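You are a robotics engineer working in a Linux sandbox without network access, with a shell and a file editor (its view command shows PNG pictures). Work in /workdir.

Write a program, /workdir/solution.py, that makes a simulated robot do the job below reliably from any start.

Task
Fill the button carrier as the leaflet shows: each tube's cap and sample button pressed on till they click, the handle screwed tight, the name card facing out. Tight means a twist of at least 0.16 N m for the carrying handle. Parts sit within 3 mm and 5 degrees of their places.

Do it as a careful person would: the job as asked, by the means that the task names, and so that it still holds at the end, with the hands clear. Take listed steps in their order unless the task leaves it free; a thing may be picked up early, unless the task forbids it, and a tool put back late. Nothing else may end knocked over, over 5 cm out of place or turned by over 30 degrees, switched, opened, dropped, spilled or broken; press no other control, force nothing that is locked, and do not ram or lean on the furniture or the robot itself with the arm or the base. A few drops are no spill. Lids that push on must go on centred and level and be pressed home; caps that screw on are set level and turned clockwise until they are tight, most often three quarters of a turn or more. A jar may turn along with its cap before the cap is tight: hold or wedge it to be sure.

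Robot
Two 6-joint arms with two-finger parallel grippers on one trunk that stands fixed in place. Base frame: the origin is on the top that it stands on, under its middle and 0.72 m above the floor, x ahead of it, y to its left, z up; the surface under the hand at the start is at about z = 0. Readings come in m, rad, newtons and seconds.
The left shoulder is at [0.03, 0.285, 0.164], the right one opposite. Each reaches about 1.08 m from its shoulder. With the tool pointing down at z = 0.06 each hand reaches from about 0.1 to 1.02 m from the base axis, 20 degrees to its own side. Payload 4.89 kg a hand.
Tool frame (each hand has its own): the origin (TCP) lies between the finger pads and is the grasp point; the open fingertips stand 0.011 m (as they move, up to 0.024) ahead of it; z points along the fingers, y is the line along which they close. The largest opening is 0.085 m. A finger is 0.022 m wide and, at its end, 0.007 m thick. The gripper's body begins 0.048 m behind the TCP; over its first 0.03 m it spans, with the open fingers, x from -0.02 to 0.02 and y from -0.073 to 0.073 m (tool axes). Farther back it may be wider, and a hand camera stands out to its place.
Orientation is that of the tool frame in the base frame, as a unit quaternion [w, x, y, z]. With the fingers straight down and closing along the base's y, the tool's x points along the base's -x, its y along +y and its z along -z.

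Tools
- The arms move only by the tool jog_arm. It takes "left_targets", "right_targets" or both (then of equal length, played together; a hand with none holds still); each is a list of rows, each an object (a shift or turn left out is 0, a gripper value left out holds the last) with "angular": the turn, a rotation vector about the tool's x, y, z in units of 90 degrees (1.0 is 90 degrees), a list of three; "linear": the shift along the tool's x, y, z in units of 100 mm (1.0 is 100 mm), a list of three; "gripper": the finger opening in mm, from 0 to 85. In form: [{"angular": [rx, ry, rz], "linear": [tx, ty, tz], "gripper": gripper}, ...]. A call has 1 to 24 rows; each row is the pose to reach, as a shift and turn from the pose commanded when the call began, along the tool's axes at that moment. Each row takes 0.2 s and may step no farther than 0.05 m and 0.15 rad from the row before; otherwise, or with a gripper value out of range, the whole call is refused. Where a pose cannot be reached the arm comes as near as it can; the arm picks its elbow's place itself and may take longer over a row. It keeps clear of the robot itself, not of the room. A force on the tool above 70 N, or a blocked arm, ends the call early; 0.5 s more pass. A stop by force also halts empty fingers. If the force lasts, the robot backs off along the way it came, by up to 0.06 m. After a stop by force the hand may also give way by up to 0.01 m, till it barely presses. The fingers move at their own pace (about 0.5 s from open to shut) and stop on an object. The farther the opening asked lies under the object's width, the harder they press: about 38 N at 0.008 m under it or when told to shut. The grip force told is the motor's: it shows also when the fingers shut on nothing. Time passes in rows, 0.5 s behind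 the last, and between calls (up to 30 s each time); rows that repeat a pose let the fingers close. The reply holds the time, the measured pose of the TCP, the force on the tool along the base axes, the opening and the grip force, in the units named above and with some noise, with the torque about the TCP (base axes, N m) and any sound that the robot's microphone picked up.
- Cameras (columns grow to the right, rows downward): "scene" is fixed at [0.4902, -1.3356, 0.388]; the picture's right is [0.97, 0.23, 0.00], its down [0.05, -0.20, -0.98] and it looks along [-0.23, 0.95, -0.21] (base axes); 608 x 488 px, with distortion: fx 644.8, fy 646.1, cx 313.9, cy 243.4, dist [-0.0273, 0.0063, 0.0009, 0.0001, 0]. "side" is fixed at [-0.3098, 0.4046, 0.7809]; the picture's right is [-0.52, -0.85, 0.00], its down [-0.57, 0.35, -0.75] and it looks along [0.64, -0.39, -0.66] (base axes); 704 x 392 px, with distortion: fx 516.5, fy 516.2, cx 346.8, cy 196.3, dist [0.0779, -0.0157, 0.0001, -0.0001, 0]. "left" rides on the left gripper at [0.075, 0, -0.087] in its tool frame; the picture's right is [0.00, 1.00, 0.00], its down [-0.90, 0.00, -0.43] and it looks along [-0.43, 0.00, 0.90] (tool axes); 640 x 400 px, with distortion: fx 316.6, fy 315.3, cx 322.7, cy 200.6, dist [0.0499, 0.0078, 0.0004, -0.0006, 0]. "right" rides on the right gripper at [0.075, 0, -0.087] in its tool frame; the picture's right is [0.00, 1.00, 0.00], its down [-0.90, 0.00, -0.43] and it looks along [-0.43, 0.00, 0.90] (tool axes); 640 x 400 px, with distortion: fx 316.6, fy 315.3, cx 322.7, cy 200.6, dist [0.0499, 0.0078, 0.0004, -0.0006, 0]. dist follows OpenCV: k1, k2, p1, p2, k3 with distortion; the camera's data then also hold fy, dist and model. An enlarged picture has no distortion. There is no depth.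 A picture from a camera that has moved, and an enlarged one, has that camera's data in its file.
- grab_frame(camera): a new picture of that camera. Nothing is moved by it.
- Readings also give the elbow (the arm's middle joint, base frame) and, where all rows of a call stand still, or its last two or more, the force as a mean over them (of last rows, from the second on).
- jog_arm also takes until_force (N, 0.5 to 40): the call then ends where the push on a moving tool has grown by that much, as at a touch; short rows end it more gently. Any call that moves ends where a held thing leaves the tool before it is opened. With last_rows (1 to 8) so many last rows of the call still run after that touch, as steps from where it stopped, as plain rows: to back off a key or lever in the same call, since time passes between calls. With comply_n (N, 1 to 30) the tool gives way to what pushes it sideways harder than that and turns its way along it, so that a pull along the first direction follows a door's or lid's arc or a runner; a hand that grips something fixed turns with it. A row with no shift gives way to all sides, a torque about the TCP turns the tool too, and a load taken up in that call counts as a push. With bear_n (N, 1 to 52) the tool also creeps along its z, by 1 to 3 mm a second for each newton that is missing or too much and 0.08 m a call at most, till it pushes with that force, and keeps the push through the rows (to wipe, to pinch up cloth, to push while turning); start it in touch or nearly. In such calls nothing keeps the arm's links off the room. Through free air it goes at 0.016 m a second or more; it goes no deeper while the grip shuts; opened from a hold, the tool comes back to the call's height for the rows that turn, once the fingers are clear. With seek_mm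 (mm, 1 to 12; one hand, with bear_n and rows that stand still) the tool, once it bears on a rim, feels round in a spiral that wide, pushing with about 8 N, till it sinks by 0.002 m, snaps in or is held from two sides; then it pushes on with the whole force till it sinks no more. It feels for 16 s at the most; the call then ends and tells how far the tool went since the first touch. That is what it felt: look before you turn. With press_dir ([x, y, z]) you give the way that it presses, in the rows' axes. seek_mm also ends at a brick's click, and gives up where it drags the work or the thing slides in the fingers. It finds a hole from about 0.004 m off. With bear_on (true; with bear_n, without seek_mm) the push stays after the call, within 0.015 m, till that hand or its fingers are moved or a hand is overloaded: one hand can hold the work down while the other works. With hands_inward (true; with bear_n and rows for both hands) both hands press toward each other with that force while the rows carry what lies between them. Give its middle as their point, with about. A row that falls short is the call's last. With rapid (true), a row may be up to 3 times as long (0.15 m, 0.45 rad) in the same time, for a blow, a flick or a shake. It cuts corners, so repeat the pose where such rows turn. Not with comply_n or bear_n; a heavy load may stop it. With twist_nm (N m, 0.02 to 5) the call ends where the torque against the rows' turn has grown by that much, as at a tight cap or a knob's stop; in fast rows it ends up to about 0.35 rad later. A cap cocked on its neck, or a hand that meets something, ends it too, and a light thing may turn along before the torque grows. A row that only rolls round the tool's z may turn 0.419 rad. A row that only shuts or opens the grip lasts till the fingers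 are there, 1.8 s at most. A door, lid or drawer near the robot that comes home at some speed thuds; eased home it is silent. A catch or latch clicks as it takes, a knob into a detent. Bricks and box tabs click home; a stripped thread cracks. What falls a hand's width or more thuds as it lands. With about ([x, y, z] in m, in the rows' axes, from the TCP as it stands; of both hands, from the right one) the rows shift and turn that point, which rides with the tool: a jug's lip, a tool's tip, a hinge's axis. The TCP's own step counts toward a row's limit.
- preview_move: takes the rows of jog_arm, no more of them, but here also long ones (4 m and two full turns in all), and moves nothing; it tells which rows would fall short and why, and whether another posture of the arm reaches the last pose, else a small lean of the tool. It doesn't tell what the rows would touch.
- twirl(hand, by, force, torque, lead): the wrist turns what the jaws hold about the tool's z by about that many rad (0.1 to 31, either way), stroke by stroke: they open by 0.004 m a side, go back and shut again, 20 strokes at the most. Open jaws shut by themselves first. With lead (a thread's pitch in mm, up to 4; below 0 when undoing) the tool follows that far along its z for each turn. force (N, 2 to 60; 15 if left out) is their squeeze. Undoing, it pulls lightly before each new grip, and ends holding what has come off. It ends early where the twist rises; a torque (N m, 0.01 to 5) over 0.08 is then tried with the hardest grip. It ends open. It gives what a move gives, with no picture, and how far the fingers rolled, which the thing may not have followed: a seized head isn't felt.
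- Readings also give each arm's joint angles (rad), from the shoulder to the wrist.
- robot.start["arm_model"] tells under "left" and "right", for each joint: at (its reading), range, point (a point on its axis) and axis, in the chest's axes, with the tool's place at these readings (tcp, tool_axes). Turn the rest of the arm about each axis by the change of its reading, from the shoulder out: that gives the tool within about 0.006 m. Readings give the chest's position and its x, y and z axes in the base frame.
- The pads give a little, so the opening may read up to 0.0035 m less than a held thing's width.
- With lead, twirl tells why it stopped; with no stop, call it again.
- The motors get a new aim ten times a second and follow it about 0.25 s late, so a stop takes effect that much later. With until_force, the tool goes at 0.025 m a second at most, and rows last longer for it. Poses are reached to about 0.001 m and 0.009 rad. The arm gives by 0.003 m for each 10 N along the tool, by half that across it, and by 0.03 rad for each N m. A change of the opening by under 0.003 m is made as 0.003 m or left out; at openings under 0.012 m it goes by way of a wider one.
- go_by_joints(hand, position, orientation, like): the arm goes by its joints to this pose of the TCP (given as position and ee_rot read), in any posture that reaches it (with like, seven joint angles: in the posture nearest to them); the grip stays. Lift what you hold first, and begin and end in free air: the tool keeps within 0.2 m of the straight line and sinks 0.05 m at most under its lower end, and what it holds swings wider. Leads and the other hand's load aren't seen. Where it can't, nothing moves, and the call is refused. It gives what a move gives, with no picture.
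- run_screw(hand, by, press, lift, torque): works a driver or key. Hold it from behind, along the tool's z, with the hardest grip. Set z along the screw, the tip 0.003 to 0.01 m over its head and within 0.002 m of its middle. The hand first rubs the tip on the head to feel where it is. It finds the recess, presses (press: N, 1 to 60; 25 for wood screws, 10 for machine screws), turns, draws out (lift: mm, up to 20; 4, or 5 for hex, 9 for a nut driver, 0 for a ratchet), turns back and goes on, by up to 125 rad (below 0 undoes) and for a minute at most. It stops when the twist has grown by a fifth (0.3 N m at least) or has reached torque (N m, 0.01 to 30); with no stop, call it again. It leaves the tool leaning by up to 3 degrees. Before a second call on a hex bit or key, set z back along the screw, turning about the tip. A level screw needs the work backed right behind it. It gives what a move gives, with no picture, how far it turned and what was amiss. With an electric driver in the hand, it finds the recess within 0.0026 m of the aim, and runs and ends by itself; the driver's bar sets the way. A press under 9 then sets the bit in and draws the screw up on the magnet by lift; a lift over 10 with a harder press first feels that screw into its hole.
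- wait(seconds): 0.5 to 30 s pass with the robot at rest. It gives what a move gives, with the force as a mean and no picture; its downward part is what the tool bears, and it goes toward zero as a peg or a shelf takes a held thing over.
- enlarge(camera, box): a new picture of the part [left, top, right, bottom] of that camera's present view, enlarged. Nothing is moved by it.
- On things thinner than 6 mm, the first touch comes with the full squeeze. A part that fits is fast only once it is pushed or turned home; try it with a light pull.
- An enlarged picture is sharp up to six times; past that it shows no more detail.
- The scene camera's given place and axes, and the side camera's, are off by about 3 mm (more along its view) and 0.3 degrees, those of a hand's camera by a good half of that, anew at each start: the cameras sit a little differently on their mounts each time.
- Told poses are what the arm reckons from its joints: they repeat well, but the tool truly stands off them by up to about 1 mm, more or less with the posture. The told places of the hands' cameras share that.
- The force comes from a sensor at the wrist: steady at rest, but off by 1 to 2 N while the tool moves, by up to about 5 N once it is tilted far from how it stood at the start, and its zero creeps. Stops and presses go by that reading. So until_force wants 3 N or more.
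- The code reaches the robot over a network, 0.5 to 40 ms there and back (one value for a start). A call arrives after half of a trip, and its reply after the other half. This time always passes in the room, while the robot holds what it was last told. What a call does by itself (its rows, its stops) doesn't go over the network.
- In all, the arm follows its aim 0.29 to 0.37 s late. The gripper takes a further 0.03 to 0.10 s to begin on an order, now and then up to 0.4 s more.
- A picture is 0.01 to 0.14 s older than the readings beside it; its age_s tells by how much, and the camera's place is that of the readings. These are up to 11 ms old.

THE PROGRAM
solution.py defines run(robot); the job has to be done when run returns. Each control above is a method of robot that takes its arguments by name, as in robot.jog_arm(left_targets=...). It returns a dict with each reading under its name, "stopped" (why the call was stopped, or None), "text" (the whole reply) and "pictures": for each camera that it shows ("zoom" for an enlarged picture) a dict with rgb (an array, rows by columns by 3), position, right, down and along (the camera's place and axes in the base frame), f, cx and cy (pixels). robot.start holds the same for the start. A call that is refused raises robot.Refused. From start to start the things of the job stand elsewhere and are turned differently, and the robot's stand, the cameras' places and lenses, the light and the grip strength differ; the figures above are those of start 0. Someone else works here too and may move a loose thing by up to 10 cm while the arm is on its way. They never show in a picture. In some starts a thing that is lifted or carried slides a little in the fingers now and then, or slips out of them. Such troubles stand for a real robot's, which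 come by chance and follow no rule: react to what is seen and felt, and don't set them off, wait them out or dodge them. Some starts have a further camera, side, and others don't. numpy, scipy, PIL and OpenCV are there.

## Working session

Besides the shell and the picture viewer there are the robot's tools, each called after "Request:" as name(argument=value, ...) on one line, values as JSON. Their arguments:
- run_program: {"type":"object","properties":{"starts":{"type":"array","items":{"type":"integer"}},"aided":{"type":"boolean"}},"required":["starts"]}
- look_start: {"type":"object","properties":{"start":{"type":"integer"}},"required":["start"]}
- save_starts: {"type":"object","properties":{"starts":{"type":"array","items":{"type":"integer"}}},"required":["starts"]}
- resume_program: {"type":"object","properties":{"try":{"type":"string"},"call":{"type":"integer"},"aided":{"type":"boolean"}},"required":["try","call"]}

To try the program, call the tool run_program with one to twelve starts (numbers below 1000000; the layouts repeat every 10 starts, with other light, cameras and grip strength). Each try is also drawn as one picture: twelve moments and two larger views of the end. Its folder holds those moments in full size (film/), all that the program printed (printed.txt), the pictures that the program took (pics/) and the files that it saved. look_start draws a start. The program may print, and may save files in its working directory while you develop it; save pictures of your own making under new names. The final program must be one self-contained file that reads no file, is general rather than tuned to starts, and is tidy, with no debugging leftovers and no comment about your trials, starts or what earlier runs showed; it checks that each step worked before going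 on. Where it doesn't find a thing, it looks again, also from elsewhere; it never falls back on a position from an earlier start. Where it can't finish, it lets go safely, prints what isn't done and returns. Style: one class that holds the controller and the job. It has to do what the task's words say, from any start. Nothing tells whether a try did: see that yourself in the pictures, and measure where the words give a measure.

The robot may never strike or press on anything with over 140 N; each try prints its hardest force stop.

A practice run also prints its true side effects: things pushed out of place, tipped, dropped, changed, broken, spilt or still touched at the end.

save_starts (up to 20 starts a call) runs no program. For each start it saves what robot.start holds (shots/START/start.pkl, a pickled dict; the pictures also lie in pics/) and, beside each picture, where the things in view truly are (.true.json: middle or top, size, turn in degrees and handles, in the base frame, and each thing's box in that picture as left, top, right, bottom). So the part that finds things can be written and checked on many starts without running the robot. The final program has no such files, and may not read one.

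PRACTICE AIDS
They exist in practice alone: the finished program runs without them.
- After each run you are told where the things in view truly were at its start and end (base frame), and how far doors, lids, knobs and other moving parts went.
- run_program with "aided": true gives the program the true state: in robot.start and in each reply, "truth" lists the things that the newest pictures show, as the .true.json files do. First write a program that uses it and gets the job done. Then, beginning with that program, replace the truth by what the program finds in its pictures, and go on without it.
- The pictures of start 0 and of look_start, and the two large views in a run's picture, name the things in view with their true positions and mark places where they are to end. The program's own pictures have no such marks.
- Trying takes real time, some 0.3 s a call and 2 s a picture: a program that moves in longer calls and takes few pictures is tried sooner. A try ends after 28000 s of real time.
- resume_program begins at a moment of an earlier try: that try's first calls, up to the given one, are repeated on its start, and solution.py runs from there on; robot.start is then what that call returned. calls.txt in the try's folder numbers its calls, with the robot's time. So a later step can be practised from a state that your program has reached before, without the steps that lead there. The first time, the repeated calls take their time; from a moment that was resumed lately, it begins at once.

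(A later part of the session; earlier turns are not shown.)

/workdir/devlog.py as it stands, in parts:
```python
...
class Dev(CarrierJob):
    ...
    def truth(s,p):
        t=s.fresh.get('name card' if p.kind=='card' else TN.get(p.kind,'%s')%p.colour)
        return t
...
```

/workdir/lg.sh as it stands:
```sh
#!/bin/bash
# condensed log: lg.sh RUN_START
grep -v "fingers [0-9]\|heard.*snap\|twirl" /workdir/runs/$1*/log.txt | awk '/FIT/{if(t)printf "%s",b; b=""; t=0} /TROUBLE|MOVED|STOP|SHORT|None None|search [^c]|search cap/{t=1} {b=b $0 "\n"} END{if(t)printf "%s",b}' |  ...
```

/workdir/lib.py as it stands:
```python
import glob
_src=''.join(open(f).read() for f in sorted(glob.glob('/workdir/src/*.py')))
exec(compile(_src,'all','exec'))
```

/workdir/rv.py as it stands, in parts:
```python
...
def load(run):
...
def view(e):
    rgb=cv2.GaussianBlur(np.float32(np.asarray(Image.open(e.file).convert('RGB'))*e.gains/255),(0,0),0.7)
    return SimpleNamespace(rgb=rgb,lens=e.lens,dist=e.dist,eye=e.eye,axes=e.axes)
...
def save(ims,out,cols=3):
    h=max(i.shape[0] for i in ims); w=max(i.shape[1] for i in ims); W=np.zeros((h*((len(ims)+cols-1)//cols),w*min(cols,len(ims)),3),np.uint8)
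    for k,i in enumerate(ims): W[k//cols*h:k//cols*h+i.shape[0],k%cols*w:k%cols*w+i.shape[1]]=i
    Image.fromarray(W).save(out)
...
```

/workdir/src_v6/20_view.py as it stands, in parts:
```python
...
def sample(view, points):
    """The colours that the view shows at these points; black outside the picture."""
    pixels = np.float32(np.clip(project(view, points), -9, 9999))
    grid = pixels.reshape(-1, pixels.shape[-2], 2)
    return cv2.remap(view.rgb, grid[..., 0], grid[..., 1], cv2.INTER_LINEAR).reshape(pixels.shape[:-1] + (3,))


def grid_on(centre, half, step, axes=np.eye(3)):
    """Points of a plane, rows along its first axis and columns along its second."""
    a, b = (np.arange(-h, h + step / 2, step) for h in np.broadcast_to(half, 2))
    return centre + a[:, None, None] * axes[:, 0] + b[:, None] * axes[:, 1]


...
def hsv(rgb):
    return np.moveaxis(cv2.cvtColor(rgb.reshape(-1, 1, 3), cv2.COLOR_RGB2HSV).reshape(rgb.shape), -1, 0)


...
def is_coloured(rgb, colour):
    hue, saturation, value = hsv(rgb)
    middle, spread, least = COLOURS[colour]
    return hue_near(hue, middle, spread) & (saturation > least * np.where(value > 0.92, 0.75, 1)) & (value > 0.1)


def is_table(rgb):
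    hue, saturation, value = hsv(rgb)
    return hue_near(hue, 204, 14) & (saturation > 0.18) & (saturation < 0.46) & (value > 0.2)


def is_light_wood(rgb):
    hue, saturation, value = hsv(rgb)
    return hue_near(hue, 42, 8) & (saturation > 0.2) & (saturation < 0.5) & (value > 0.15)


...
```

Request:
run_program(starts=[70,71,72,73,74,75,76,77,78,79], aided=true)

```text
start 70: the program ran to its end; ended at 1148 s after 473 calls; force stops 0; side effects: none; picture: runs/044_start70/film.png
truly, at the start (base frame, m): pink button tube middle [0.281, 0.287, 0.053], turned -105.0 degrees; yellow button tube middle [0.33, 0.203, 0.053], turned -105.0 degrees; teal button tube middle [0.263, 0.221, 0.053], turned -105.0 degrees; blue button tube middle [0.366, 0.334, 0.053], turned -105.0 degrees; purple button tube middle [0.299, 0.353, 0.053], turned -105.0 degrees; orange button tube middle [0.348, 0.269, 0.053], turned -105.0 degrees; name card middle [0.099, 0.274, 0.033], turned -98.0 degrees; pink cap middle [0.224, -0.29, 0.01], turned 165.0 degrees; pink sample button middle [0.302, -0.297, 0.018], turned -177.0 degrees; yellow cap middle [0.168, -0.373, 0.01], turned -160.0 degrees; yellow sample button middle [0.307, -0.396, 0.018], turned -177.0 degrees; teal cap middle [0.232, -0.169, 0.01], turned -173.0 degrees; teal sample button middle [0.299, -0.247, 0.018], turned -177.0 degrees; blue cap middle [0.092, -0.276, 0.01], turned 170.0 degrees; blue sample button middle [0.31, -0.446, 0.018], turned -177.0 degrees; purple cap middle [0.238, -0.352, 0.01], turned -180.0 degrees
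truly, at the end (base frame, m): pink button tube middle [0.252, 0.042, 0.056], turned -152.0 degrees; yellow button tube middle [0.252, -0.025, 0.056], turned -135.0 degrees; teal button tube middle [0.252, -0.093, 0.056], turned -150.0 degrees; blue button tube middle [0.168, 0.043, 0.056], turned -166.0 degrees; purple button tube middle [0.168, -0.026, 0.056], turned 180.0 degrees; orange button tube middle [0.168, -0.093, 0.056], turned -165.0 degrees; name card middle [0.127, -0.026, 0.034], turned -90.0 degrees; pink cap middle [0.252, 0.042, 0.101], turned -180.0 degrees; pink sample button middle [0.252, 0.042, 0.111], turned -161.0 degrees; yellow cap middle [0.252, -0.025, 0.101], turned 139.0 degrees; yellow sample button middle [0.252, -0.025, 0.111], turned -161.0 degrees; teal cap middle [0.252, -0.093, 0.101], turned -173.0 degrees; teal sample button middle [0.252, -0.093, 0.111], turned -177.0 degrees; blue cap middle [0.168, 0.043, 0.101], turned -175.0 degrees; blue sample button middle [0.168, 0.043, 0.111], turned -101.0 degrees; purple cap middle [0.168, -0.026, 0.101], turned -165.0 degrees
[1071|441]   twist 0.275
[1148|472] END []

start 71: the program ran to its end; ended at 1205 s after 503 calls; force stops 0; side effects: none; picture: runs/044_start71/film.png
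truly, at the start (base frame, m): pink button tube middle [0.266, 0.218, 0.053], turned -81.0 degrees; yellow button tube middle [0.346, 0.162, 0.053], turned -81.0 degrees; teal button tube middle [0.277, 0.15, 0.053], turned -81.0 degrees; blue button tube middle [0.324, 0.296, 0.053], turned -81.0 degrees; purple button tube middle [0.255, 0.285, 0.053], turned -81.0 degrees; orange button tube middle [0.335, 0.229, 0.053], turned -81.0 degrees; name card middle [0.04, 0.277, 0.033], turned -75.0 degrees; pink cap middle [0.216, -0.307, 0.01], turned 176.0 degrees; pink sample button middle [0.3, -0.306, 0.018], turned 176.0 degrees; yellow cap middle [0.075, -0.297, 0.01], turned -160.0 degrees; yellow sample button middle [0.293, -0.406, 0.018], turned 176.0 degrees; teal cap middle [0.219, -0.229, 0.01], turned -179.0 degrees; teal sample button middle [0.303, -0.256, 0.018], turned 176.0 degrees; blue cap middle [0.08, -0.195, 0.01], turned 154.0 degrees; blue sample button middle [0.29, -0.456, 0.018], turned 176.0 degrees; purple cap middle [0.21, -0.413, 0.01], turned 153.0 degrees
truly, at the end (base frame, m): pink button tube middle [0.252, 0.043, 0.056], turned -111.0 degrees; yellow button tube middle [0.252, -0.025, 0.056], turned -110.0 degrees; teal button tube middle [0.252, -0.093, 0.056], turned -111.0 degrees; blue button tube middle [0.168, 0.043, 0.056], turned -142.0 degrees; purple button tube middle [0.168, -0.025, 0.056], turned -139.0 degrees; orange button tube middle [0.168, -0.093, 0.056], turned -126.0 degrees; name card middle [0.127, -0.026, 0.034], turned -90.0 degrees; pink cap middle [0.252, 0.043, 0.101], turned -153.0 degrees; pink sample button middle [0.252, 0.043, 0.111], turned -168.0 degrees; yellow cap middle [0.252, -0.025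, 0.101], turned -27.0 degrees; yellow sample button middle [0.252, -0.025, 0.111], turned -167.0 degrees; teal cap middle [0.252, -0.093, 0.101], turned -165.0 degrees; teal sample button middle [0.252, -0.093, 0.111], turned 175.0 degrees; blue cap middle [0.168, 0.043, 0.101], turned 167.0 degrees; blue sample button middle [0.168, 0.043, 0.111], turned 19.0 degrees; purple cap middle [0.168, -0.025, 0.101], turned 115.0 degrees
[493|231]     STOP jog_arm stopped in row 10 (left hand): the held thing left the tool; the commanded pose is 
Trying again: the purple cap is not in the fingers
[1145|475]   twist 0.255
[1205|502] END []

start 72: the program ran to its end; ended at 1347 s after 555 calls; force stops 0; side effects: none; picture: runs/044_start72/film.png
truly, at the start (base frame, m): pink button tube middle [0.331, 0.257, 0.053], turned -64.0 degrees; yellow button tube middle [0.424, 0.227, 0.053], turned -64.0 degrees; teal button tube middle [0.361, 0.196, 0.053], turned -64.0 degrees; blue button tube middle [0.363, 0.349, 0.053], turned -64.0 degrees; purple button tube middle [0.301, 0.318, 0.053], turned -64.0 degrees; orange button tube middle [0.393, 0.288, 0.053], turned -64.0 degrees; name card middle [0.044, 0.242, 0.033], turned -97.0 degrees; pink cap middle [0.221, -0.299, 0.01], turned -175.0 degrees; pink sample button middle [0.33, -0.227, 0.018], turned -176.0 degrees; yellow cap middle [0.07, -0.309, 0.01], turned 158.0 degrees; yellow sample button middle [0.337, -0.326, 0.018], turned -176.0 degrees; teal cap middle [0.094, -0.201, 0.01], turned -143.0 degrees; teal sample button middle [0.326, -0.177, 0.018], turned -176.0 degrees; blue cap middle [0.241, -0.239, 0.01], turned -167.0 degrees; blue sample button middle [0.34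, -0.376, 0.018], turned -176.0 degrees; purple cap middle [0.139, -0.303, 0.01], turned 176.0 degrees
truly, at the end (base frame, m): pink button tube middle [0.252, 0.042, 0.056], turned -101.0 degrees; yellow button tube middle [0.252, -0.026, 0.056], turned -109.0 degrees; teal button tube middle [0.251, -0.093, 0.056], turned -109.0 degrees; blue button tube middle [0.168, 0.042, 0.056], turned -124.0 degrees; purple button tube middle [0.167, -0.026, 0.056], turned -124.0 degrees; orange button tube middle [0.167, -0.093, 0.056], turned -123.0 degrees; name card middle [0.127, -0.026, 0.034], turned -90.0 degrees; pink cap middle [0.252, 0.042, 0.101], turned -165.0 degrees; pink sample button middle [0.252, 0.042, 0.111], turned -159.0 degrees; yellow cap middle [0.252, -0.026, 0.101], turned -66.0 degrees; yellow sample button middle [0.252, -0.026, 0.111], turned -161.0 degrees; teal cap middle [0.251, -0.093, 0.101], turned -128.0 degrees; teal sample button middle [0.251, -0.093, 0.111], turned -102.0 degrees; blue cap middle [0.168, 0.042, 0.101], turned -152.0 degrees; blue sample button middle [0.168, 0.042, 0.111], turned -175.0 degrees; purple cap middle [0.167, -0.026, 0.101], turned -167.0 degrees
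[274|128]     STOP jog_arm stopped in row 19 (left hand): the held thing left the tool; the commanded pose is 
Trying again: the pink cap is not in the fingers
[725|349]     STOP jog_arm stopped in row 12 (left hand): the held thing left the tool; the commanded pose is 
Trying again: the teal button is not in the fingers
Trying again: there is no room to set the teal button down
[1286|527]   twist 0.275
[1347|554] END []

start 73: the program ran to its end; ended at 1137 s after 480 calls; force stops 0; side effects: none; picture: runs/044_start73/film.png
truly, at the start (base frame, m): pink button tube middle [0.294, 0.259, 0.053], turned -108.0 degrees; yellow button tube middle [0.339, 0.172, 0.053], turned -108.0 degrees; teal button tube middle [0.273, 0.194, 0.053], turned -108.0 degrees; blue button tube middle [0.381, 0.302, 0.053], turned -108.0 degrees; purple button tube middle [0.315, 0.323, 0.053], turned -108.0 degrees; orange button tube middle [0.36, 0.237, 0.053], turned -108.0 degrees; name card middle [0.168, 0.355, 0.033], turned -97.0 degrees; pink cap middle [0.228, -0.3, 0.01], turned 153.0 degrees; pink sample button middle [0.314, -0.329, 0.018], turned -177.0 degrees; yellow cap middle [0.164, -0.369, 0.01], turned 153.0 degrees; yellow sample button middle [0.32, -0.428, 0.018], turned -177.0 degrees; teal cap middle [0.218, -0.175, 0.01], turned -177.0 degrees; teal sample button middle [0.311, -0.279, 0.018], turned -177.0 degrees; blue cap middle [0.05, -0.219, 0.01], turned -177.0 degrees; blue sample button middle [0.322, -0.478, 0.018], turned -177.0 degrees; purple cap middle [0.225, -0.391, 0.01], turned -177.0 degrees
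truly, at the end (base frame, m): pink button tube middle [0.252, 0.043, 0.056], turned -153.0 degrees; yellow button tube middle [0.252, -0.025, 0.056], turned -139.0 degrees; teal button tube middle [0.252, -0.093, 0.056], turned -139.0 degrees; blue button tube middle [0.168, 0.043, 0.056], turned -168.0 degrees; purple button tube middle [0.168, -0.025, 0.056], turned -107.0 degrees; orange button tube middle [0.168, -0.093, 0.056], turned -107.0 degrees; name card middle [0.127, -0.026, 0.034], turned -90.0 degrees; pink cap middle [0.252, 0.043, 0.101], turned 168.0 degrees; pink sample button middle [0.252, 0.043, 0.111], turned -157.0 degrees; yellow cap middle [0.252, -0.025, 0.101], turned 93.0 degrees; yellow sample button middle [0.252, -0.025, 0.111], turned -159.0 degrees; teal cap middle [0.252, -0.093, 0.101], turned -178.0 degrees; teal sample button middle [0.252, -0.093, 0.111], turned -173.0 degrees; blue cap middle [0.168, 0.043, 0.101], turned -146.0 degrees; blue sample button middle [0.168, 0.043, 0.111], turned -71.0 degrees; purple cap middle [0.168, -0.025, 0.101], turned -177.0 degrees
[1070|451]   twist 0.27
[1137|479] END []

start 74: the program ran to its end; ended at 1090 s after 461 calls; force stops 0; side effects: none; picture: runs/044_start74/film.png
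truly, at the start (base frame, m): pink button tube middle [0.31, 0.264, 0.053], turned -101.0 degrees; yellow button tube middle [0.366, 0.184, 0.053], turned -101.0 degrees; teal button tube middle [0.297, 0.197, 0.053], turned -101.0 degrees; blue button tube middle [0.392, 0.317, 0.053], turned -101.0 degrees; purple button tube middle [0.323, 0.331, 0.053], turned -101.0 degrees; orange button tube middle [0.379, 0.25, 0.053], turned -101.0 degrees; name card middle [-0.025, 0.281, 0.033], turned -93.0 degrees; pink cap middle [0.167, -0.208, 0.01], turned -175.0 degrees; pink sample button middle [0.263, -0.166, 0.018], turned 175.0 degrees; yellow cap middle [0.055, -0.281, 0.01], turned 166.0 degrees; yellow sample button middle [0.255, -0.266, 0.018], turned 175.0 degrees; teal cap middle [0.162, -0.099, 0.01], turned 170.0 degrees; teal sample button middle [0.267, -0.116, 0.018], turned 175.0 degrees; blue cap middle [0.067, -0.205, 0.01], turned -179.0 degrees; blue sample button middle [0.251, -0.316, 0.018], turned 175.0 degrees; purple cap middle [0.141, -0.301, 0.01], turned -158.0 degrees
truly, at the end (base frame, m): pink button tube middle [0.202, 0.144, 0.056], turned -131.0 degrees; yellow button tube middle [0.202, 0.075, 0.056], turned -131.0 degrees; teal button tube middle [0.202, 0.007, 0.056], turned -131.0 degrees; blue button tube middle [0.118, 0.143, 0.056], turned -161.0 degrees; purple button tube middle [0.118, 0.075, 0.056], turned -176.0 degrees; orange button tube middle [0.118, 0.007, 0.056], turned -161.0 degrees; name card middle [0.077, 0.076, 0.034], turned -90.0 degrees; pink cap middle [0.202, 0.144, 0.101], turned -145.0 degrees; pink sample button middle [0.202, 0.144, 0.111], turned -156.0 degrees; yellow cap middle [0.202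, 0.075, 0.101], turned -104.0 degrees; yellow sample button middle [0.202, 0.075, 0.111], turned -170.0 degrees; teal cap middle [0.202, 0.007, 0.101], turned -176.0 degrees; teal sample button middle [0.202, 0.007, 0.111], turned 175.0 degrees; blue cap middle [0.118, 0.143, 0.101], turned -149.0 degrees; blue sample button middle [0.118, 0.143, 0.111], turned -171.0 degrees; purple cap middle [0.118, 0.075, 0.101], turned -24.0 degrees
[1003|428]   twist 0.27
[1090|460] END []

start 75: the program ran to its end; ended at 1213 s after 504 calls; force stops 0; side effects: none; picture: runs/044_start75/film.png
truly, at the start (base frame, m): pink button tube middle [0.276, 0.249, 0.053], turned -58.0 degrees; yellow button tube middle [0.371, 0.229, 0.053], turned -58.0 degrees; teal button tube middle [0.312, 0.192, 0.053], turned -58.0 degrees; blue button tube middle [0.299, 0.344, 0.053], turned -58.0 degrees; purple button tube middle [0.24, 0.307, 0.053], turned -58.0 degrees; orange button tube middle [0.335, 0.286, 0.053], turned -58.0 degrees; name card middle [0.096, 0.234, 0.033], turned -128.0 degrees; pink cap middle [0.213, -0.302, 0.01], turned 178.0 degrees; pink sample button middle [0.309, -0.35, 0.018], turned 175.0 degrees; yellow cap middle [0.024, -0.301, 0.01], turned -175.0 degrees; yellow sample button middle [0.301, -0.45, 0.018], turned 175.0 degrees; teal cap middle [0.332, -0.115, 0.01], turned 162.0 degrees; teal sample button middle [0.313, -0.3, 0.018], turned 175.0 degrees; blue cap middle [0.079, -0.315, 0.01], turned 175.0 degrees; blue sample button middle [0.296, -0.5, 0.018], turned 175.0 degrees; purple cap middle [0.15, -0.322, 0.01], turned -179.0 degrees
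truly, at the end (base frame, m): pink button tube middle [0.252, 0.043, 0.056], turned -88.0 degrees; yellow button tube middle [0.252, -0.025, 0.056], turned -102.0 degrees; teal button tube middle [0.252, -0.094, 0.056], turned -88.0 degrees; blue button tube middle [0.168, 0.043, 0.056], turned -133.0 degrees; purple button tube middle [0.168, -0.026, 0.056], turned -74.0 degrees; orange button tube middle [0.168, -0.093, 0.056], turned -72.0 degrees; name card middle [0.127, -0.025, 0.034], turned -90.0 degrees; pink cap middle [0.252, 0.043, 0.101], turned -152.0 degrees; pink sample button middle [0.252, 0.043, 0.111], turned -171.0 degrees; yellow cap middle [0.252, -0.025, 0.101], turned -55.0 degrees; yellow sample button middle [0.252, -0.025, 0.111], turned 53.0 degrees; teal cap middle [0.252, -0.094, 0.101], turned 162.0 degrees; teal sample button middle [0.252, -0.094, 0.111], turned 175.0 degrees; blue cap middle [0.168, 0.043, 0.101], turned -34.0 degrees; blue sample button middle [0.168, 0.043, 0.111], turned 24.0 degrees; purple cap middle [0.168, -0.026, 0.101], turned -165.0 degrees
[1124|470]   twist 0.285
[1213|503] END []

start 76: the program ran to its end; ended at 1137 s after 480 calls; force stops 0; side effects: none; picture: runs/044_start76/film.png
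truly, at the start (base frame, m): pink button tube middle [0.28, 0.255, 0.053], turned -95.0 degrees; yellow button tube middle [0.345, 0.181, 0.053], turned -95.0 degrees; teal button tube middle [0.275, 0.187, 0.053], turned -95.0 degrees; blue button tube middle [0.355, 0.317, 0.053], turned -95.0 degrees; purple button tube middle [0.286, 0.323, 0.053], turned -95.0 degrees; orange button tube middle [0.35, 0.249, 0.053], turned -95.0 degrees; name card middle [0.049, 0.228, 0.033], turned -92.0 degrees; pink cap middle [0.255, -0.298, 0.01], turned -180.0 degrees; pink sample button middle [0.335, -0.321, 0.018], turned 179.0 degrees; yellow cap middle [0.064, -0.309, 0.01], turned 152.0 degrees; yellow sample button middle [0.333, -0.421, 0.018], turned 179.0 degrees; teal cap middle [0.1, -0.244, 0.01], turned -177.0 degrees; teal sample button middle [0.335, -0.271, 0.018], turned 179.0 degrees; blue cap middle [0.198, -0.302, 0.01], turned 176.0 degrees; blue sample button middle [0.332, -0.471, 0.018], turned 179.0 degrees; purple cap middle [0.257, -0.405, 0.01], turned -160.0 degrees
truly, at the end (base frame, m): pink button tube middle [0.252, 0.042, 0.056], turned -125.0 degrees; yellow button tube middle [0.252, -0.025, 0.056], turned -124.0 degrees; teal button tube middle [0.252, -0.094, 0.056], turned -124.0 degrees; blue button tube middle [0.168, 0.042, 0.056], turned -156.0 degrees; purple button tube middle [0.168, -0.026, 0.056], turned -169.0 degrees; orange button tube middle [0.168, -0.094, 0.056], turned -155.0 degrees; name card middle [0.127, -0.024, 0.034], turned -91.0 degrees; pink cap middle [0.252, 0.042, 0.101], turned -165.0 degrees; pink sample button middle [0.252, 0.042, 0.111], turned -167.0 degrees; yellow cap middle [0.252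, -0.025, 0.101], turned -73.0 degrees; yellow sample button middle [0.252, -0.025, 0.111], turned -166.0 degrees; teal cap middle [0.252, -0.094, 0.101], turned -163.0 degrees; teal sample button middle [0.252, -0.094, 0.111], turned 179.0 degrees; blue cap middle [0.168, 0.042, 0.101], turned -170.0 degrees; blue sample button middle [0.168, 0.042, 0.111], turned -76.0 degrees; purple cap middle [0.168, -0.026, 0.101], turned -145.0 degrees
[1076|452]   twist 0.28
[1137|479] END []

start 77: the program ran to its end; ended at 1198 s after 500 calls; force stops 0; side effects: none; picture: runs/044_start77/film.png
truly, at the start (base frame, m): pink button tube middle [0.313, 0.254, 0.053], turned -95.0 degrees; yellow button tube middle [0.377, 0.181, 0.053], turned -95.0 degrees; teal button tube middle [0.308, 0.187, 0.053], turned -95.0 degrees; blue button tube middle [0.388, 0.317, 0.053], turned -95.0 degrees; purple button tube middle [0.318, 0.322, 0.053], turned -95.0 degrees; orange button tube middle [0.383, 0.249, 0.053], turned -95.0 degrees; name card middle [0.222, 0.389, 0.033], turned -97.0 degrees; pink cap middle [0.23, -0.274, 0.01], turned -178.0 degrees; pink sample button middle [0.298, -0.269, 0.018], turned 177.0 degrees; yellow cap middle [0.171, -0.359, 0.01], turned 161.0 degrees; yellow sample button middle [0.292, -0.369, 0.018], turned 177.0 degrees; teal cap middle [0.217, -0.165, 0.01], turned -175.0 degrees; teal sample button middle [0.301, -0.219, 0.018], turned 177.0 degrees; blue cap middle [0.074, -0.25, 0.01], turned -179.0 degrees; blue sample button middle [0.29, -0.419, 0.018], turned 177.0 degrees; purple cap middle [0.233, -0.33, 0.01], turned 180.0 degrees
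truly, at the end (base frame, m): pink button tube middle [0.253, 0.093, 0.056], turned -125.0 degrees; yellow button tube middle [0.252, 0.025, 0.056], turned -123.0 degrees; teal button tube middle [0.252, -0.043, 0.056], turned -125.0 degrees; blue button tube middle [0.168, 0.092, 0.056], turned -155.0 degrees; purple button tube middle [0.168, 0.024, 0.056], turned -155.0 degrees; orange button tube middle [0.168, -0.043, 0.056], turned -155.0 degrees; name card middle [0.127, 0.024, 0.034], turned -90.0 degrees; pink cap middle [0.253, 0.093, 0.101], turned -148.0 degrees; pink sample button middle [0.253, 0.093, 0.111], turned -145.0 degrees; yellow cap middle [0.252, 0.025, 0.101], turned 102.0 degrees; yellow sample button middle [-0.165, 0.482, -0.015], turned 162.0 degrees; teal cap middle [0.252, -0.043, 0.101], turned -160.0 degrees; teal sample button middle [0.252, -0.043, 0.111], turned 176.0 degrees; blue cap middle [0.168, 0.092, 0.101], turned -150.0 degrees; blue sample button middle [0.168, 0.092, 0.111], turned -169.0 degrees; purple cap middle [0.168, 0.024, 0.101], turned 180.0 degrees
[648|306]     STOP jog_arm stopped in row 19 (left hand): the held thing left the tool; the commanded pose is 
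Trying again: the yellow button is not in the fingers
Left out: the yellow button is not to be seen
[1129|469]   twist 0.25
Not done: yellow button
[1198|499] END [yellow button]

start 78: the program ran to its end; ended at 1119 s after 478 calls; force stops 0; side effects: none; picture: runs/044_start78/film.png
truly, at the start (base frame, m): pink button tube middle [0.257, 0.397, 0.053], turned -111.0 degrees; yellow button tube middle [0.299, 0.309, 0.053], turned -111.0 degrees; teal button tube middle [0.233, 0.334, 0.053], turned -111.0 degrees; blue button tube middle [0.346, 0.437, 0.053], turned -111.0 degrees; purple button tube middle [0.281, 0.461, 0.053], turned -111.0 degrees; orange button tube middle [0.323, 0.373, 0.053], turned -111.0 degrees; name card middle [-0.051, 0.285, 0.033], turned -63.0 degrees; pink cap middle [0.194, -0.211, 0.01], turned 171.0 degrees; pink sample button middle [0.262, -0.222, 0.018], turned 177.0 degrees; yellow cap middle [0.015, -0.306, 0.01], turned 162.0 degrees; yellow sample button middle [0.257, -0.322, 0.018], turned 177.0 degrees; teal cap middle [0.192, -0.134, 0.01], turned -174.0 degrees; teal sample button middle [0.264, -0.173, 0.018], turned 177.0 degrees; blue cap middle [0.111, -0.199, 0.01], turned -150.0 degrees; blue sample button middle [0.255, -0.372, 0.018], turned 177.0 degrees; purple cap middle [0.163, -0.299, 0.01], turned 170.0 degrees
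truly, at the end (base frame, m): pink button tube middle [0.202, 0.142, 0.056], turned -111.0 degrees; yellow button tube middle [0.202, 0.073, 0.056], turned -111.0 degrees; teal button tube middle [0.202, 0.005, 0.056], turned -126.0 degrees; blue button tube middle [0.119, 0.142, 0.056], turned 174.0 degrees; purple button tube middle [0.117, 0.074, 0.056], turned 145.0 degrees; orange button tube middle [0.118, 0.006, 0.056], turned 159.0 degrees; name card middle [0.077, 0.075, 0.034], turned -90.0 degrees; pink cap middle [0.202, 0.142, 0.101], turned -159.0 degrees; pink sample button middle [0.202, 0.142, 0.111], turned -140.0 degrees; yellow cap middle [0.202, 0.073, 0.101], turned -93.0 degrees; yellow sample button middle [0.202, 0.073, 0.111], turned -168.0 degrees; teal cap middle [0.202, 0.005, 0.101], turned -159.0 degrees; teal sample button middle [0.202, 0.005, 0.111], turned -178.0 degrees; blue cap middle [0.119, 0.142, 0.101], turned -135.0 degrees; blue sample button middle [0.119, 0.142, 0.111], turned -156.0 degrees; purple cap middle [0.117, 0.074, 0.101], turned -176.0 degrees
[1038|442]   twist 0.27
[1119|477] END []

start 79: the program ran to its end; ended at 1446 s after 606 calls; force stops 1, the hardest at 74 N; side effects: none; picture: runs/044_start79/film.png
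truly, at the start (base frame, m): pink button tube middle [0.298, 0.303, 0.053], turned -124.0 degrees; yellow button tube middle [0.318, 0.207, 0.053], turned -124.0 degrees; teal button tube middle [0.26, 0.246, 0.053], turned -124.0 degrees; blue button tube middle [0.394, 0.321, 0.053], turned -124.0 degrees; purple button tube middle [0.336, 0.359, 0.053], turned -124.0 degrees; orange button tube middle [0.356, 0.264, 0.053], turned -124.0 degrees; name card middle [-0.011, 0.275, 0.033], turned -54.0 degrees; pink cap middle [0.227, -0.322, 0.01], turned -179.0 degrees; pink sample button middle [0.304, -0.321, 0.018], turned -176.0 degrees; yellow cap middle [0.164, -0.373, 0.01], turned 145.0 degrees; yellow sample button middle [0.312, -0.421, 0.018], turned -176.0 degrees; teal cap middle [0.333, -0.132, 0.01], turned -150.0 degrees; teal sample button middle [0.3, -0.272, 0.018], turned -176.0 degrees; blue cap middle [0.211, -0.189, 0.01], turned -173.0 degrees; blue sample button middle [0.315, -0.471, 0.018], turned -176.0 degrees; purple cap middle [0.234, -0.38, 0.01], turned 180.0 degrees
truly, at the end (base frame, m): pink button tube middle [0.253, 0.043, 0.056], turned -170.0 degrees; yellow button tube middle [0.252, -0.026, 0.056], turned -154.0 degrees; teal button tube middle [0.252, -0.094, 0.056], turned -170.0 degrees; blue button tube middle [0.168, 0.043, 0.056], turned 175.0 degrees; purple button tube middle [0.168, -0.026, 0.056], turned 162.0 degrees; orange button tube middle [0.168, -0.093, 0.056], turned 177.0 degrees; name card middle [0.127, -0.026, 0.034], turned -90.0 degrees; pink cap middle [0.253, 0.043, 0.101], turned -149.0 degrees; pink sample button middle [0.253, 0.043, 0.111], turned -158.0 degrees; yellow cap middle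 [0.252, -0.026, 0.101], turned 84.0 degrees; yellow sample button middle [0.252, -0.026, 0.111], turned -158.0 degrees; teal cap middle [0.252, -0.094, 0.101], turned -150.0 degrees; teal sample button middle [0.252, -0.094, 0.111], turned -175.0 degrees; blue cap middle [0.168, 0.043, 0.101], turned -165.0 degrees; blue sample button middle [0.168, 0.043, 0.111], turned -71.0 degrees; purple cap middle [0.168, -0.026, 0.101], turned -165.0 degrees
[418|177]     SHORT left (77.4 41.0 84.5) (0.92 0.73 1.06 1.53 1.17 0.62) (0.31 -0.66 2.47 1.72 1.82 2.14)
[419|178]     SHORT left (77.3 41.3 79.5) (0.92 0.73 1.06 1.53 1.17 0.62) (0.31 -0.66 2.47 1.72 1.82 2.14)
Trying again: something is in the way of the fingers at the pink cap
[420|179]     SHORT left (0.0 0.1 -12.3) (0.92 0.73 1.06 1.53 1.17 0.62) (0.31 -0.66 2.47 1.72 1.82 2.14)
[424|181]     STOP jog_arm stopped in row 13 (left hand): the force on the tool passed its limit at 74 N (the 
[1363|573]   twist 0.285
[1446|605] END []
```

```bash
cd /workdir; ./lg.sh 044_start79 | cut -c1-220 | head -50; grep -n "out of reach\|reach" runs/044_start79/log.txt | cut -c1-600
```

```text
[260|116] FIT pink cap
[260|116] plan left True cost 0.5356 tilt 0 (0.0 0.0 6.9) 0.2
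[272|121] spot None [0.7714 3.152] None
[272|121] search pink cap (227.9 -322.9 19.0) False
[280|124] found (226.3 -321.8 19.0) tilt 0 [(0.7 -0.2 0.3) tilt 0]
[280|124] plan left True cost 0.5571 tilt 0 (0.0 0.0 6.9) 0.2
[287|127] spot None [0.7714 3.152] None
[287|127] search pink cap (226.3 -321.8 19.0) False
[302|133] found (224.8 -321.2 19.0) tilt 0 [(2.2 -0.8 0.3) tilt 0]
[302|133] plan left True cost 0.5557 tilt 0 (0.0 0.0 6.9) 0.5
[316|138] spot None [0.7714 3.152] None
[316|138] search pink cap (224.8 -321.2 19.0) False
[379|166] located (227.9 -322.2 22.4) [0.4771 3]
[412|176] located (227.4 -322.4 21.0) [0.425 3]
[412|176] found (227.4 -322.4 19.0) tilt 0 [(-0.4 0.4 0.3) tilt 0]
[418|177] SHORT left (77.4 41.0 84.5) (0.92 0.73 1.06 1.53 1.17 0.62) (0.31 -0.66 2.47 1.72 1.82 2.14)
[418|177] [left hand out of reach, approached as far as the arm can: row 11 (row 11: the arm would meet the other arm; short by 0.
[419|178] SHORT left (77.3 41.3 79.5) (0.92 0.73 1.06 1.53 1.17 0.62) (0.31 -0.66 2.47 1.72 1.82 2.14)
[419|178] [left hand out of reach, approached as far as the arm can: row 1 (row 1: the arm would meet the other arm; short by 0.00
[419|178] TROUBLE something is in the way of the fingers at the pink cap
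[419|178] search pink cap (227.4 -322.4 19.0) True
[420|179] SHORT left (0.0 0.1 -12.3) (0.92 0.73 1.06 1.53 1.17 0.62) (0.31 -0.66 2.47 1.72 1.82 2.14)
[420|179] [left hand out of reach, approached as far as the arm can: row 1 (row 1: the arm would meet the other arm; short by 0.01
[424|181] STOP jog_arm stopped in row 13 (left hand): the force on the tool passed its limit at 74 N (the readings are from after 
[440|188] located (227.4 -322.4 50.0) [0 1]
[458|197] located (225.3 -321.3 22.8) [0.5697 2]
[478|210] located (225.2 -324.2 19.6) [0.422 3]
[478|210] found (225.2 -324.2 19.0) tilt 0 [(1.8 2.2 0.3) tilt 0]
[478|210] plan left True cost 0.5672 tilt 0 (0.0 0.0 6.9) 0.2
[495|214] spot (1.3 0.3 0.0) [0.5043 0.1439] [(0.6 1.9 0.3) tilt 0]
[522|223] seat (253.1 41.8 110.0) (-0.5 0.2 0.0) [0.7714 3.411]
[522|224] hold 0.0369 20.3 moved (0.7 0.6 -0.0) 3.314 True 0 [(0.0 2.0 -0.6) tilt 0]
[528|226] lower 1.205 (-0.1 0.1 1.2) (0.10 0.60 1.30) True
[532|230] seated (-0.1 -0.1 1.0) [0.9118 3.968] [(-0.4 1.5 0.3) tilt 0]
95:[418|177] [left hand out of reach, approached as far as the arm can: row 11 (row 11: the arm would meet the other arm; short by 0.012 m and 0.07 rad)]
97:[419|178] [left hand out of reach, approached as far as the arm can: row 1 (row 1: the arm would meet the other arm; short by 0.005 m and 0.0 rad)]
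101:[420|179] [left hand out of reach, approached as far as the arm can: row 1 (row 1: the arm would meet the other arm; short by 0.012 m and 0.0 rad)]
```

```bash
cd /workdir; ./lg.sh 044_start77 | head -30; echo; ./lg.sh 044_start72 | head -70; grep -h "hold.*False" runs/044*/log.txt | cut -c1-200
```

```text
[604|294] FIT yellow button
[604|294] plan left True cost 1.148 tilt 0 (0.0 0.0 14.5) 1.8
[629|300] spot (-0.0 2.9 0.0) [0.7037 2.383] [(-0.9 -1.5 0.3) tilt 0]
[648|306] STOP jog_arm stopped in row 19 (left hand): the held thing left the tool; the commanded pose is now the measured one
[651|308] TROUBLE the yellow button is not in the fingers
[651|308] search yellow button (347.2 24.8 51.1) True
[677|318] located (269.6 14.5 71.8) [0.1634 3]
[746|347] FIT teal button
[746|347] plan left True cost 0.6261 tilt 0 (0.0 0.0 14.5) 0.5
[750|349] MOVED yellow sample button (132.0 112.0 -9.0) (124.0 116.0 -9.0) 0
[750|349] spot (-1.0 2.8 0.0) [0.5926 2.476] [(-0.0 -1.3 0.3) tilt 0]
[765|356] MOVED yellow sample button (124.0 116.0 -9.0) (90.0 131.0 -12.0) 0
[765|356] seat (252.8 -41.6 117.2) (1.0 -0.1 0.0) [0.9216 5.529]
[765|357] hold 0.0229 33.2 moved (0.0 0.3 0.0) 2.207 True 0 [(0.4 -1.5 0.3) tilt 0]
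[771|359] lower 2.302 (0.4 0.1 2.3) (-0.10 0.40 1.40) True
[775|363] MOVED yellow sample button (90.0 131.0 -10.0) (70.0 140.0 -11.0) 0
[775|363] seated (0.9 0.1 1.0) [0.7037 2.546] [(0.3 -1.7 0.1) tilt 0]
[782|367] FIT blue button
[782|367] plan left True cost 1.204 tilt 0 (0.0 0.0 14.5) 1
[789|370] MOVED yellow sample button (70.0 140.0 -11.0) (38.0 154.0 -11.0) 0
[789|370] spot (0.3 2.7 -0.0) [0.6173 2.369] [(-0.4 -1.4 0.3) tilt 0]
[817|379] MOVED yellow sample button (38.0 154.0 -11.0) (-25.0 183.0 -12.0) 0
[817|379] seat (168.1 93.5 117.2) (0.8 -0.8 0.0) [0.9412 5.181]
[817|380] hold 0.0229 32.5 moved (0.2 0.3 -0.5) 2.222 True 0 [(0.3 -0.7 0.8) tilt 0]
[822|382] lower 2.899 (-0.1 -0.5 2.9) (0.40 0.30 1.50) True
[826|386] MOVED yellow sample button (-25.0 183.0 -10.0) (-46.0 192.0 -9.0) 0
[826|386] seated (1.2 -0.5 1.0) [0.8025 2.175] [(-0.5 -1.8 0.1) tilt 0]
[835|391] FIT purple button
[835|391] plan left True cost 0.7074 tilt 0 (0.0 0.0 14.5) 0.3
[840|394] MOVED yellow sample button (-46.0 192.0 -9.0) (-77.0 206.0 -11.0) 0

[243|117] FIT pink cap
[243|117] plan left True cost 0.4992 tilt 0 (0.0 0.0 6.9) 0.2
[255|122] spot (1.2 1.5 0.0) [0.9216 4.351] [(0.6 0.5 0.3) tilt 0]
[274|128] STOP jog_arm stopped in row 19 (left hand): the held thing left the tool; the commanded pose is now the measured one
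[277|130] TROUBLE the pink cap is not in the fingers
[277|130] search pink cap (322.4 36.6 81.7) True
[302|140] located (325.2 28.4 18.8) [0.6828 3]
[332|150] located (325.3 28.3 18.7) [0.6696 3]
[332|150] found (325.3 28.3 19.0) tilt 0 [(-0.3 0.7 0.3) tilt 0]
[332|150] plan left True cost 0.1931 tilt 0 (0.0 0.0 6.9) 0.2
[340|153] spot (0.5 -0.2 0.0) [0.6113 0.2104] [(-0.8 0.9 0.3) tilt 0]
[353|160] seat (252.3 42.1 110.0) (1.8 -1.3 0.0) [0.7905 4.426]
[353|161] hold 0.0356 15.1 moved (0.3 -0.0 1.5) 2.943 True 0 [(0.2 0.4 -2.0) tilt 1]
[358|163] lower 1.4 (0.8 0.1 1.4) (200.0 -100.0 700.0) True
[362|167] seated (2.3 -1.5 1.0) [0.8922 5.432] [(0.1 1.0 0.3) tilt 0]
[709|341] FIT teal button
[709|341] plan left True cost 0.5355 tilt 0 (0.0 0.0 14.5) 0.3
[714|344] spot (0.7 0.7 0.0) [0.6914 2.637] [(-0.3 -0.1 0.3) tilt 0]
[725|349] STOP jog_arm stopped in row 12 (left hand): the held thing left the tool; the commanded pose is now the measured one
[728|351] TROUBLE the teal button is not in the fingers
[728|351] search teal button (245.9 -159.9 64.6) True
[753|361] located (236.6 -177.2 11.7) [0.5938 3]
[781|371] located (237.0 -176.9 11.7) [0.6356 3]
[781|371] found (237.0 -176.9 11.5) tilt 90 [(0.2 0.6 0.5) tilt 90]
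[781|371] plan left True cost 2.423 tilt 45 (12.4 0.0 15.1) 1
[794|374] spot (-0.3 0.0 0.0) [0.7189 0.3763] [(0.4 0.6 0.5) tilt 90]
[806|379] TROUBLE there is no room to set the teal button down
[839|383] lower 0.199 (0.4 0.4 0.2) (1.00 0.70 2.00) True
[843|385] search teal button (374.2 242.3 30.0) True
[867|395] located (373.9 242.3 29.8) [0.7976 3]
[896|405] located (373.7 242.4 29.4) [0.793 3]
[896|405] found (373.7 242.4 29.4) tilt 32 [(-0.8 -0.0 -0.1) tilt 33]
[896|405] plan left True cost 1.735 tilt 12 (3.6 0.0 15.8) 1.2
[906|407] spot (0.5 0.8 0.0) [0.8239 0.4308] [(-1.3 -0.8 -0.1) tilt 33]
[929|415] seat (251.5 -93.7 117.2) (-0.3 -1.2 0.0) [0.6275 3.461]
[929|416] hold 0.0224 19.3 moved (1.1 -0.3 -0.3) 1.624 True 0 [(0.0 0.7 -1.3) tilt 1]
[934|418] lower 3.061 (0.3 -0.4 3.1) (0.00 -0.90 0.40) True
[939|422] seated (-0.3 -0.9 1.0) [0.6173 1.923] [(0.6 0.4 0.1) tilt 0]
[43|22]   hold 0.0284 18.9 moved (0.3 0.1 4.1) 0 False [0.5349 (0.00 0.00 0.00 0.00)] [truth-exp (0.3 0.4 -3.9) tilt 0 yaw -102]
[147|72]   hold 0.0284 24.2 moved (2.0 0.7 -2.1) 2.502 False [0.5822 (0.00 -0.00 0.00 -0.01)] [truth-exp (-1.0 0.6 0.3) tilt 0 yaw -168]
[154|74]   hold 0.0288 19 moved (3.8 -0.5 -5.8) 2.162 False [0.6299 (-0.00 -0.01 -0.00 -0.03)] [truth-exp (0.1 0.7 0.2) tilt 0 yaw -133]
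[156|77]   hold 0.0288 18.7 moved (-2.5 0.1 4.7) 2.162 False [0.6209 (0.00 0.01 0.00 0.01)] [truth-exp (1.3 -0.3 -6.3) tilt 1 yaw -133]
[960|441]   hold 0.0319 19 moved (-1.8 0.3 2.0) 2.091 False [0.481 (-0.00 0.00 0.00 -0.03)] no truth
[962|444]   hold 0.0319 18.2 moved (0.2 0.0 -1.0) 2.091 False [0.4907 (-0.00 -0.00 0.00 0.04)] no truth
[965|447]   hold 0.0319 18.9 moved (-0.2 0.2 1.0) 2.091 False [0.5029 (0.00 0.00 0.00 -0.03)] no truth
[968|450]   hold 0.0319 19.1 moved (0.5 -0.1 -0.7) 2.091 False [0.4908 (-0.00 -0.00 -0.00 0.03)] no truth
[905|422]   hold 0.0317 24.4 moved (0.4 -0.2 -0.5) 1.998 False [0.4883 (-0.00 -0.00 -0.00 0.05)] no truth
[908|425]   hold 0.0317 24.3 moved (-0.5 0.1 1.0) 1.998 False [0.4857 (0.00 0.00 0.00 -0.04)] no truth
[910|428]   hold 0.0317 23.6 moved (1.1 0.3 -2.2) 1.998 False [0.4994 (-0.00 -0.00 0.00 0.03)] no truth
[913|431]   hold 0.0317 23.7 moved (-1.1 -0.4 1.9) 1.998 False [0.4921 (0.00 0.00 -0.00 -0.04)] no truth
[173|78]   hold 0.0288 19.2 moved (4.0 -0.4 -5.0) 2.876 False [0.5936 (-0.00 -0.01 -0.00 -0.03)] [truth-exp (-1.2 0.5 -0.1) tilt 1 yaw 174]
```

```bash
cd /workdir; for f in runs/0[2-4]*/log.txt; do grep -H -A8 "button is not in the fingers" $f | grep "search.*button\|found\|FIT\|MOVED.*sample" | head -4 | sed 's/runs\///; s/\/log.txt//; s/  */ /g' | cut -c1-130; done | head -120
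```

```text
025_start45-[499|269] search pink button (309.1 -350.2 24.0)
025_start45-[555|288] search pink button (309.1 -350.2 24.0)
025_start45-[592|307] search pink button (309.1 -350.2 24.0)
025_start45-[627|326] search pink button (309.1 -350.2 24.0)
026_start40-[580|297] FIT teal button
026_start40-[585|300] MOVED yellow sample button (306.0 -23.0 -9.0) (295.0 -20.0 -11.0) 0
026_start43-[678|325] FIT orange button
026_start44-[551|286] FIT teal button
026_start44-[556|289] MOVED yellow sample button (299.0 -50.0 -11.0) (288.0 -43.0 -11.0) 0
026_start45-[726|343] FIT purple button
026_start47-[769|380] FIT handle
030_start31-[1343|587] search purple button (284.0 -218.8 24.0) True
030_start31-[1402|608] found (276.1 -220.2 0.0) tilt 180 no truth
030_start31-[1402|608] search purple button (276.1 -220.2 0.0) True
032_start57-[778|357] search yellow button (263.4 -133.1 38.5) True
032_start57-[833|377] found (234.9 -166.4 11.6) tilt 32 [truth-exp (1.8 0.3 0.7) tilt 0 yaw 178]
032_start59-[771|351] search blue button (280.5 -298.0 47.4) True
032_start59-[827|371] found (323.7 -329.6 16.7) tilt 32 [truth-exp (-1.0 -0.7 -0.3) tilt 32 yaw -146]
044_start72-[728|351] search teal button (245.9 -159.9 64.6) True
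044_start72-[781|371] found (237.0 -176.9 11.5) tilt 90 [truth-exp (0.2 0.6 0.5) tilt 90 yaw 113]
044_start77-[651|308] search yellow button (347.2 24.8 51.1) True
044_start77-[746|347] FIT teal button
044_start77-[750|349] MOVED yellow sample button (132.0 112.0 -9.0) (124.0 116.0 -9.0) 0
044_start77-[765|356] MOVED yellow sample button (124.0 116.0 -9.0) (90.0 131.0 -12.0) 0
```

```bash
cd /workdir; python3 - <<'EOF'
from rv import *
S=load('044_start79')
ims=[]
for e in S:
    if e.now=='pink cap' and e.why in('spot',):
        v=view(e); ims.append(np.uint8(np.clip(v.rgb,0,1)*255)); 
        top=np.array(e.truth['pink cap']['centre'])+[0,0,0.0093]
        rgb=sample(v,grid_on(top,0.012,0.002)); h=hsv(rgb); print(e.n,e.gains,np.percentile(h[0],[5,50,95]),np.percentile(h[1],[5,50,95])*100,np.percentile(h[2],[5,50,95])*100,is_coloured(rgb,'pink').mean())
        m=is_coloured(v.rgb,'pink'); t=is_table(v.rgb)|is_light_wood(v.rgb); ims.append(np.uint8(np.dstack([m,t,0*m])*255))
        rgb=sample(v,grid_on(top*[1,1,0]+[0.035,0,0],0.008,0.002)); h=hsv(rgb); print('  table',np.percentile(h[0],[5,50,95]),np.percentile(h[1],[5,50,95])*100,np.percentile(h[2],[5,50,95])*100)
save(ims[:4],'v/a.png',2)
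EOF
```

```text
121 [0.9 1.  1.1] [265.1 273.  318.8] [26.1 28.7 53.8] [ 80.2 102.9 105.8] 0.10650887573964497
  table [202.8 204.  205.9] [28.1 29.  29.7] [102.3 104.5 106.4]
127 [0.9 1.  1.1] [256.  263.1 309.3] [23.1 27.5 46.5] [ 84.7 108.  108.3] 0.07100591715976332
  table [197.7 199.7 203.9] [24.8 27.  28.9] [107.3 108.  108.3]
138 [0.9 1.  1.1] [271.4 278.3 318.3] [26.3 28.7 52. ] [ 79.3 100.1 102.4] 0.07692307692307693
  table [202.2 203.9 206.1] [28.  29.  29.8] [ 98.9 101.3 103.3]
214 [0.9 1.  1.1] [270.8 279.3 322.1] [28.5 32.1 57.1] [ 69.5 100.9 104.4] 0.13609467455621302
  table [199.7 202.8 204.9] [22.1 26.9 29. ] [104.5 107.7 108.3]
```

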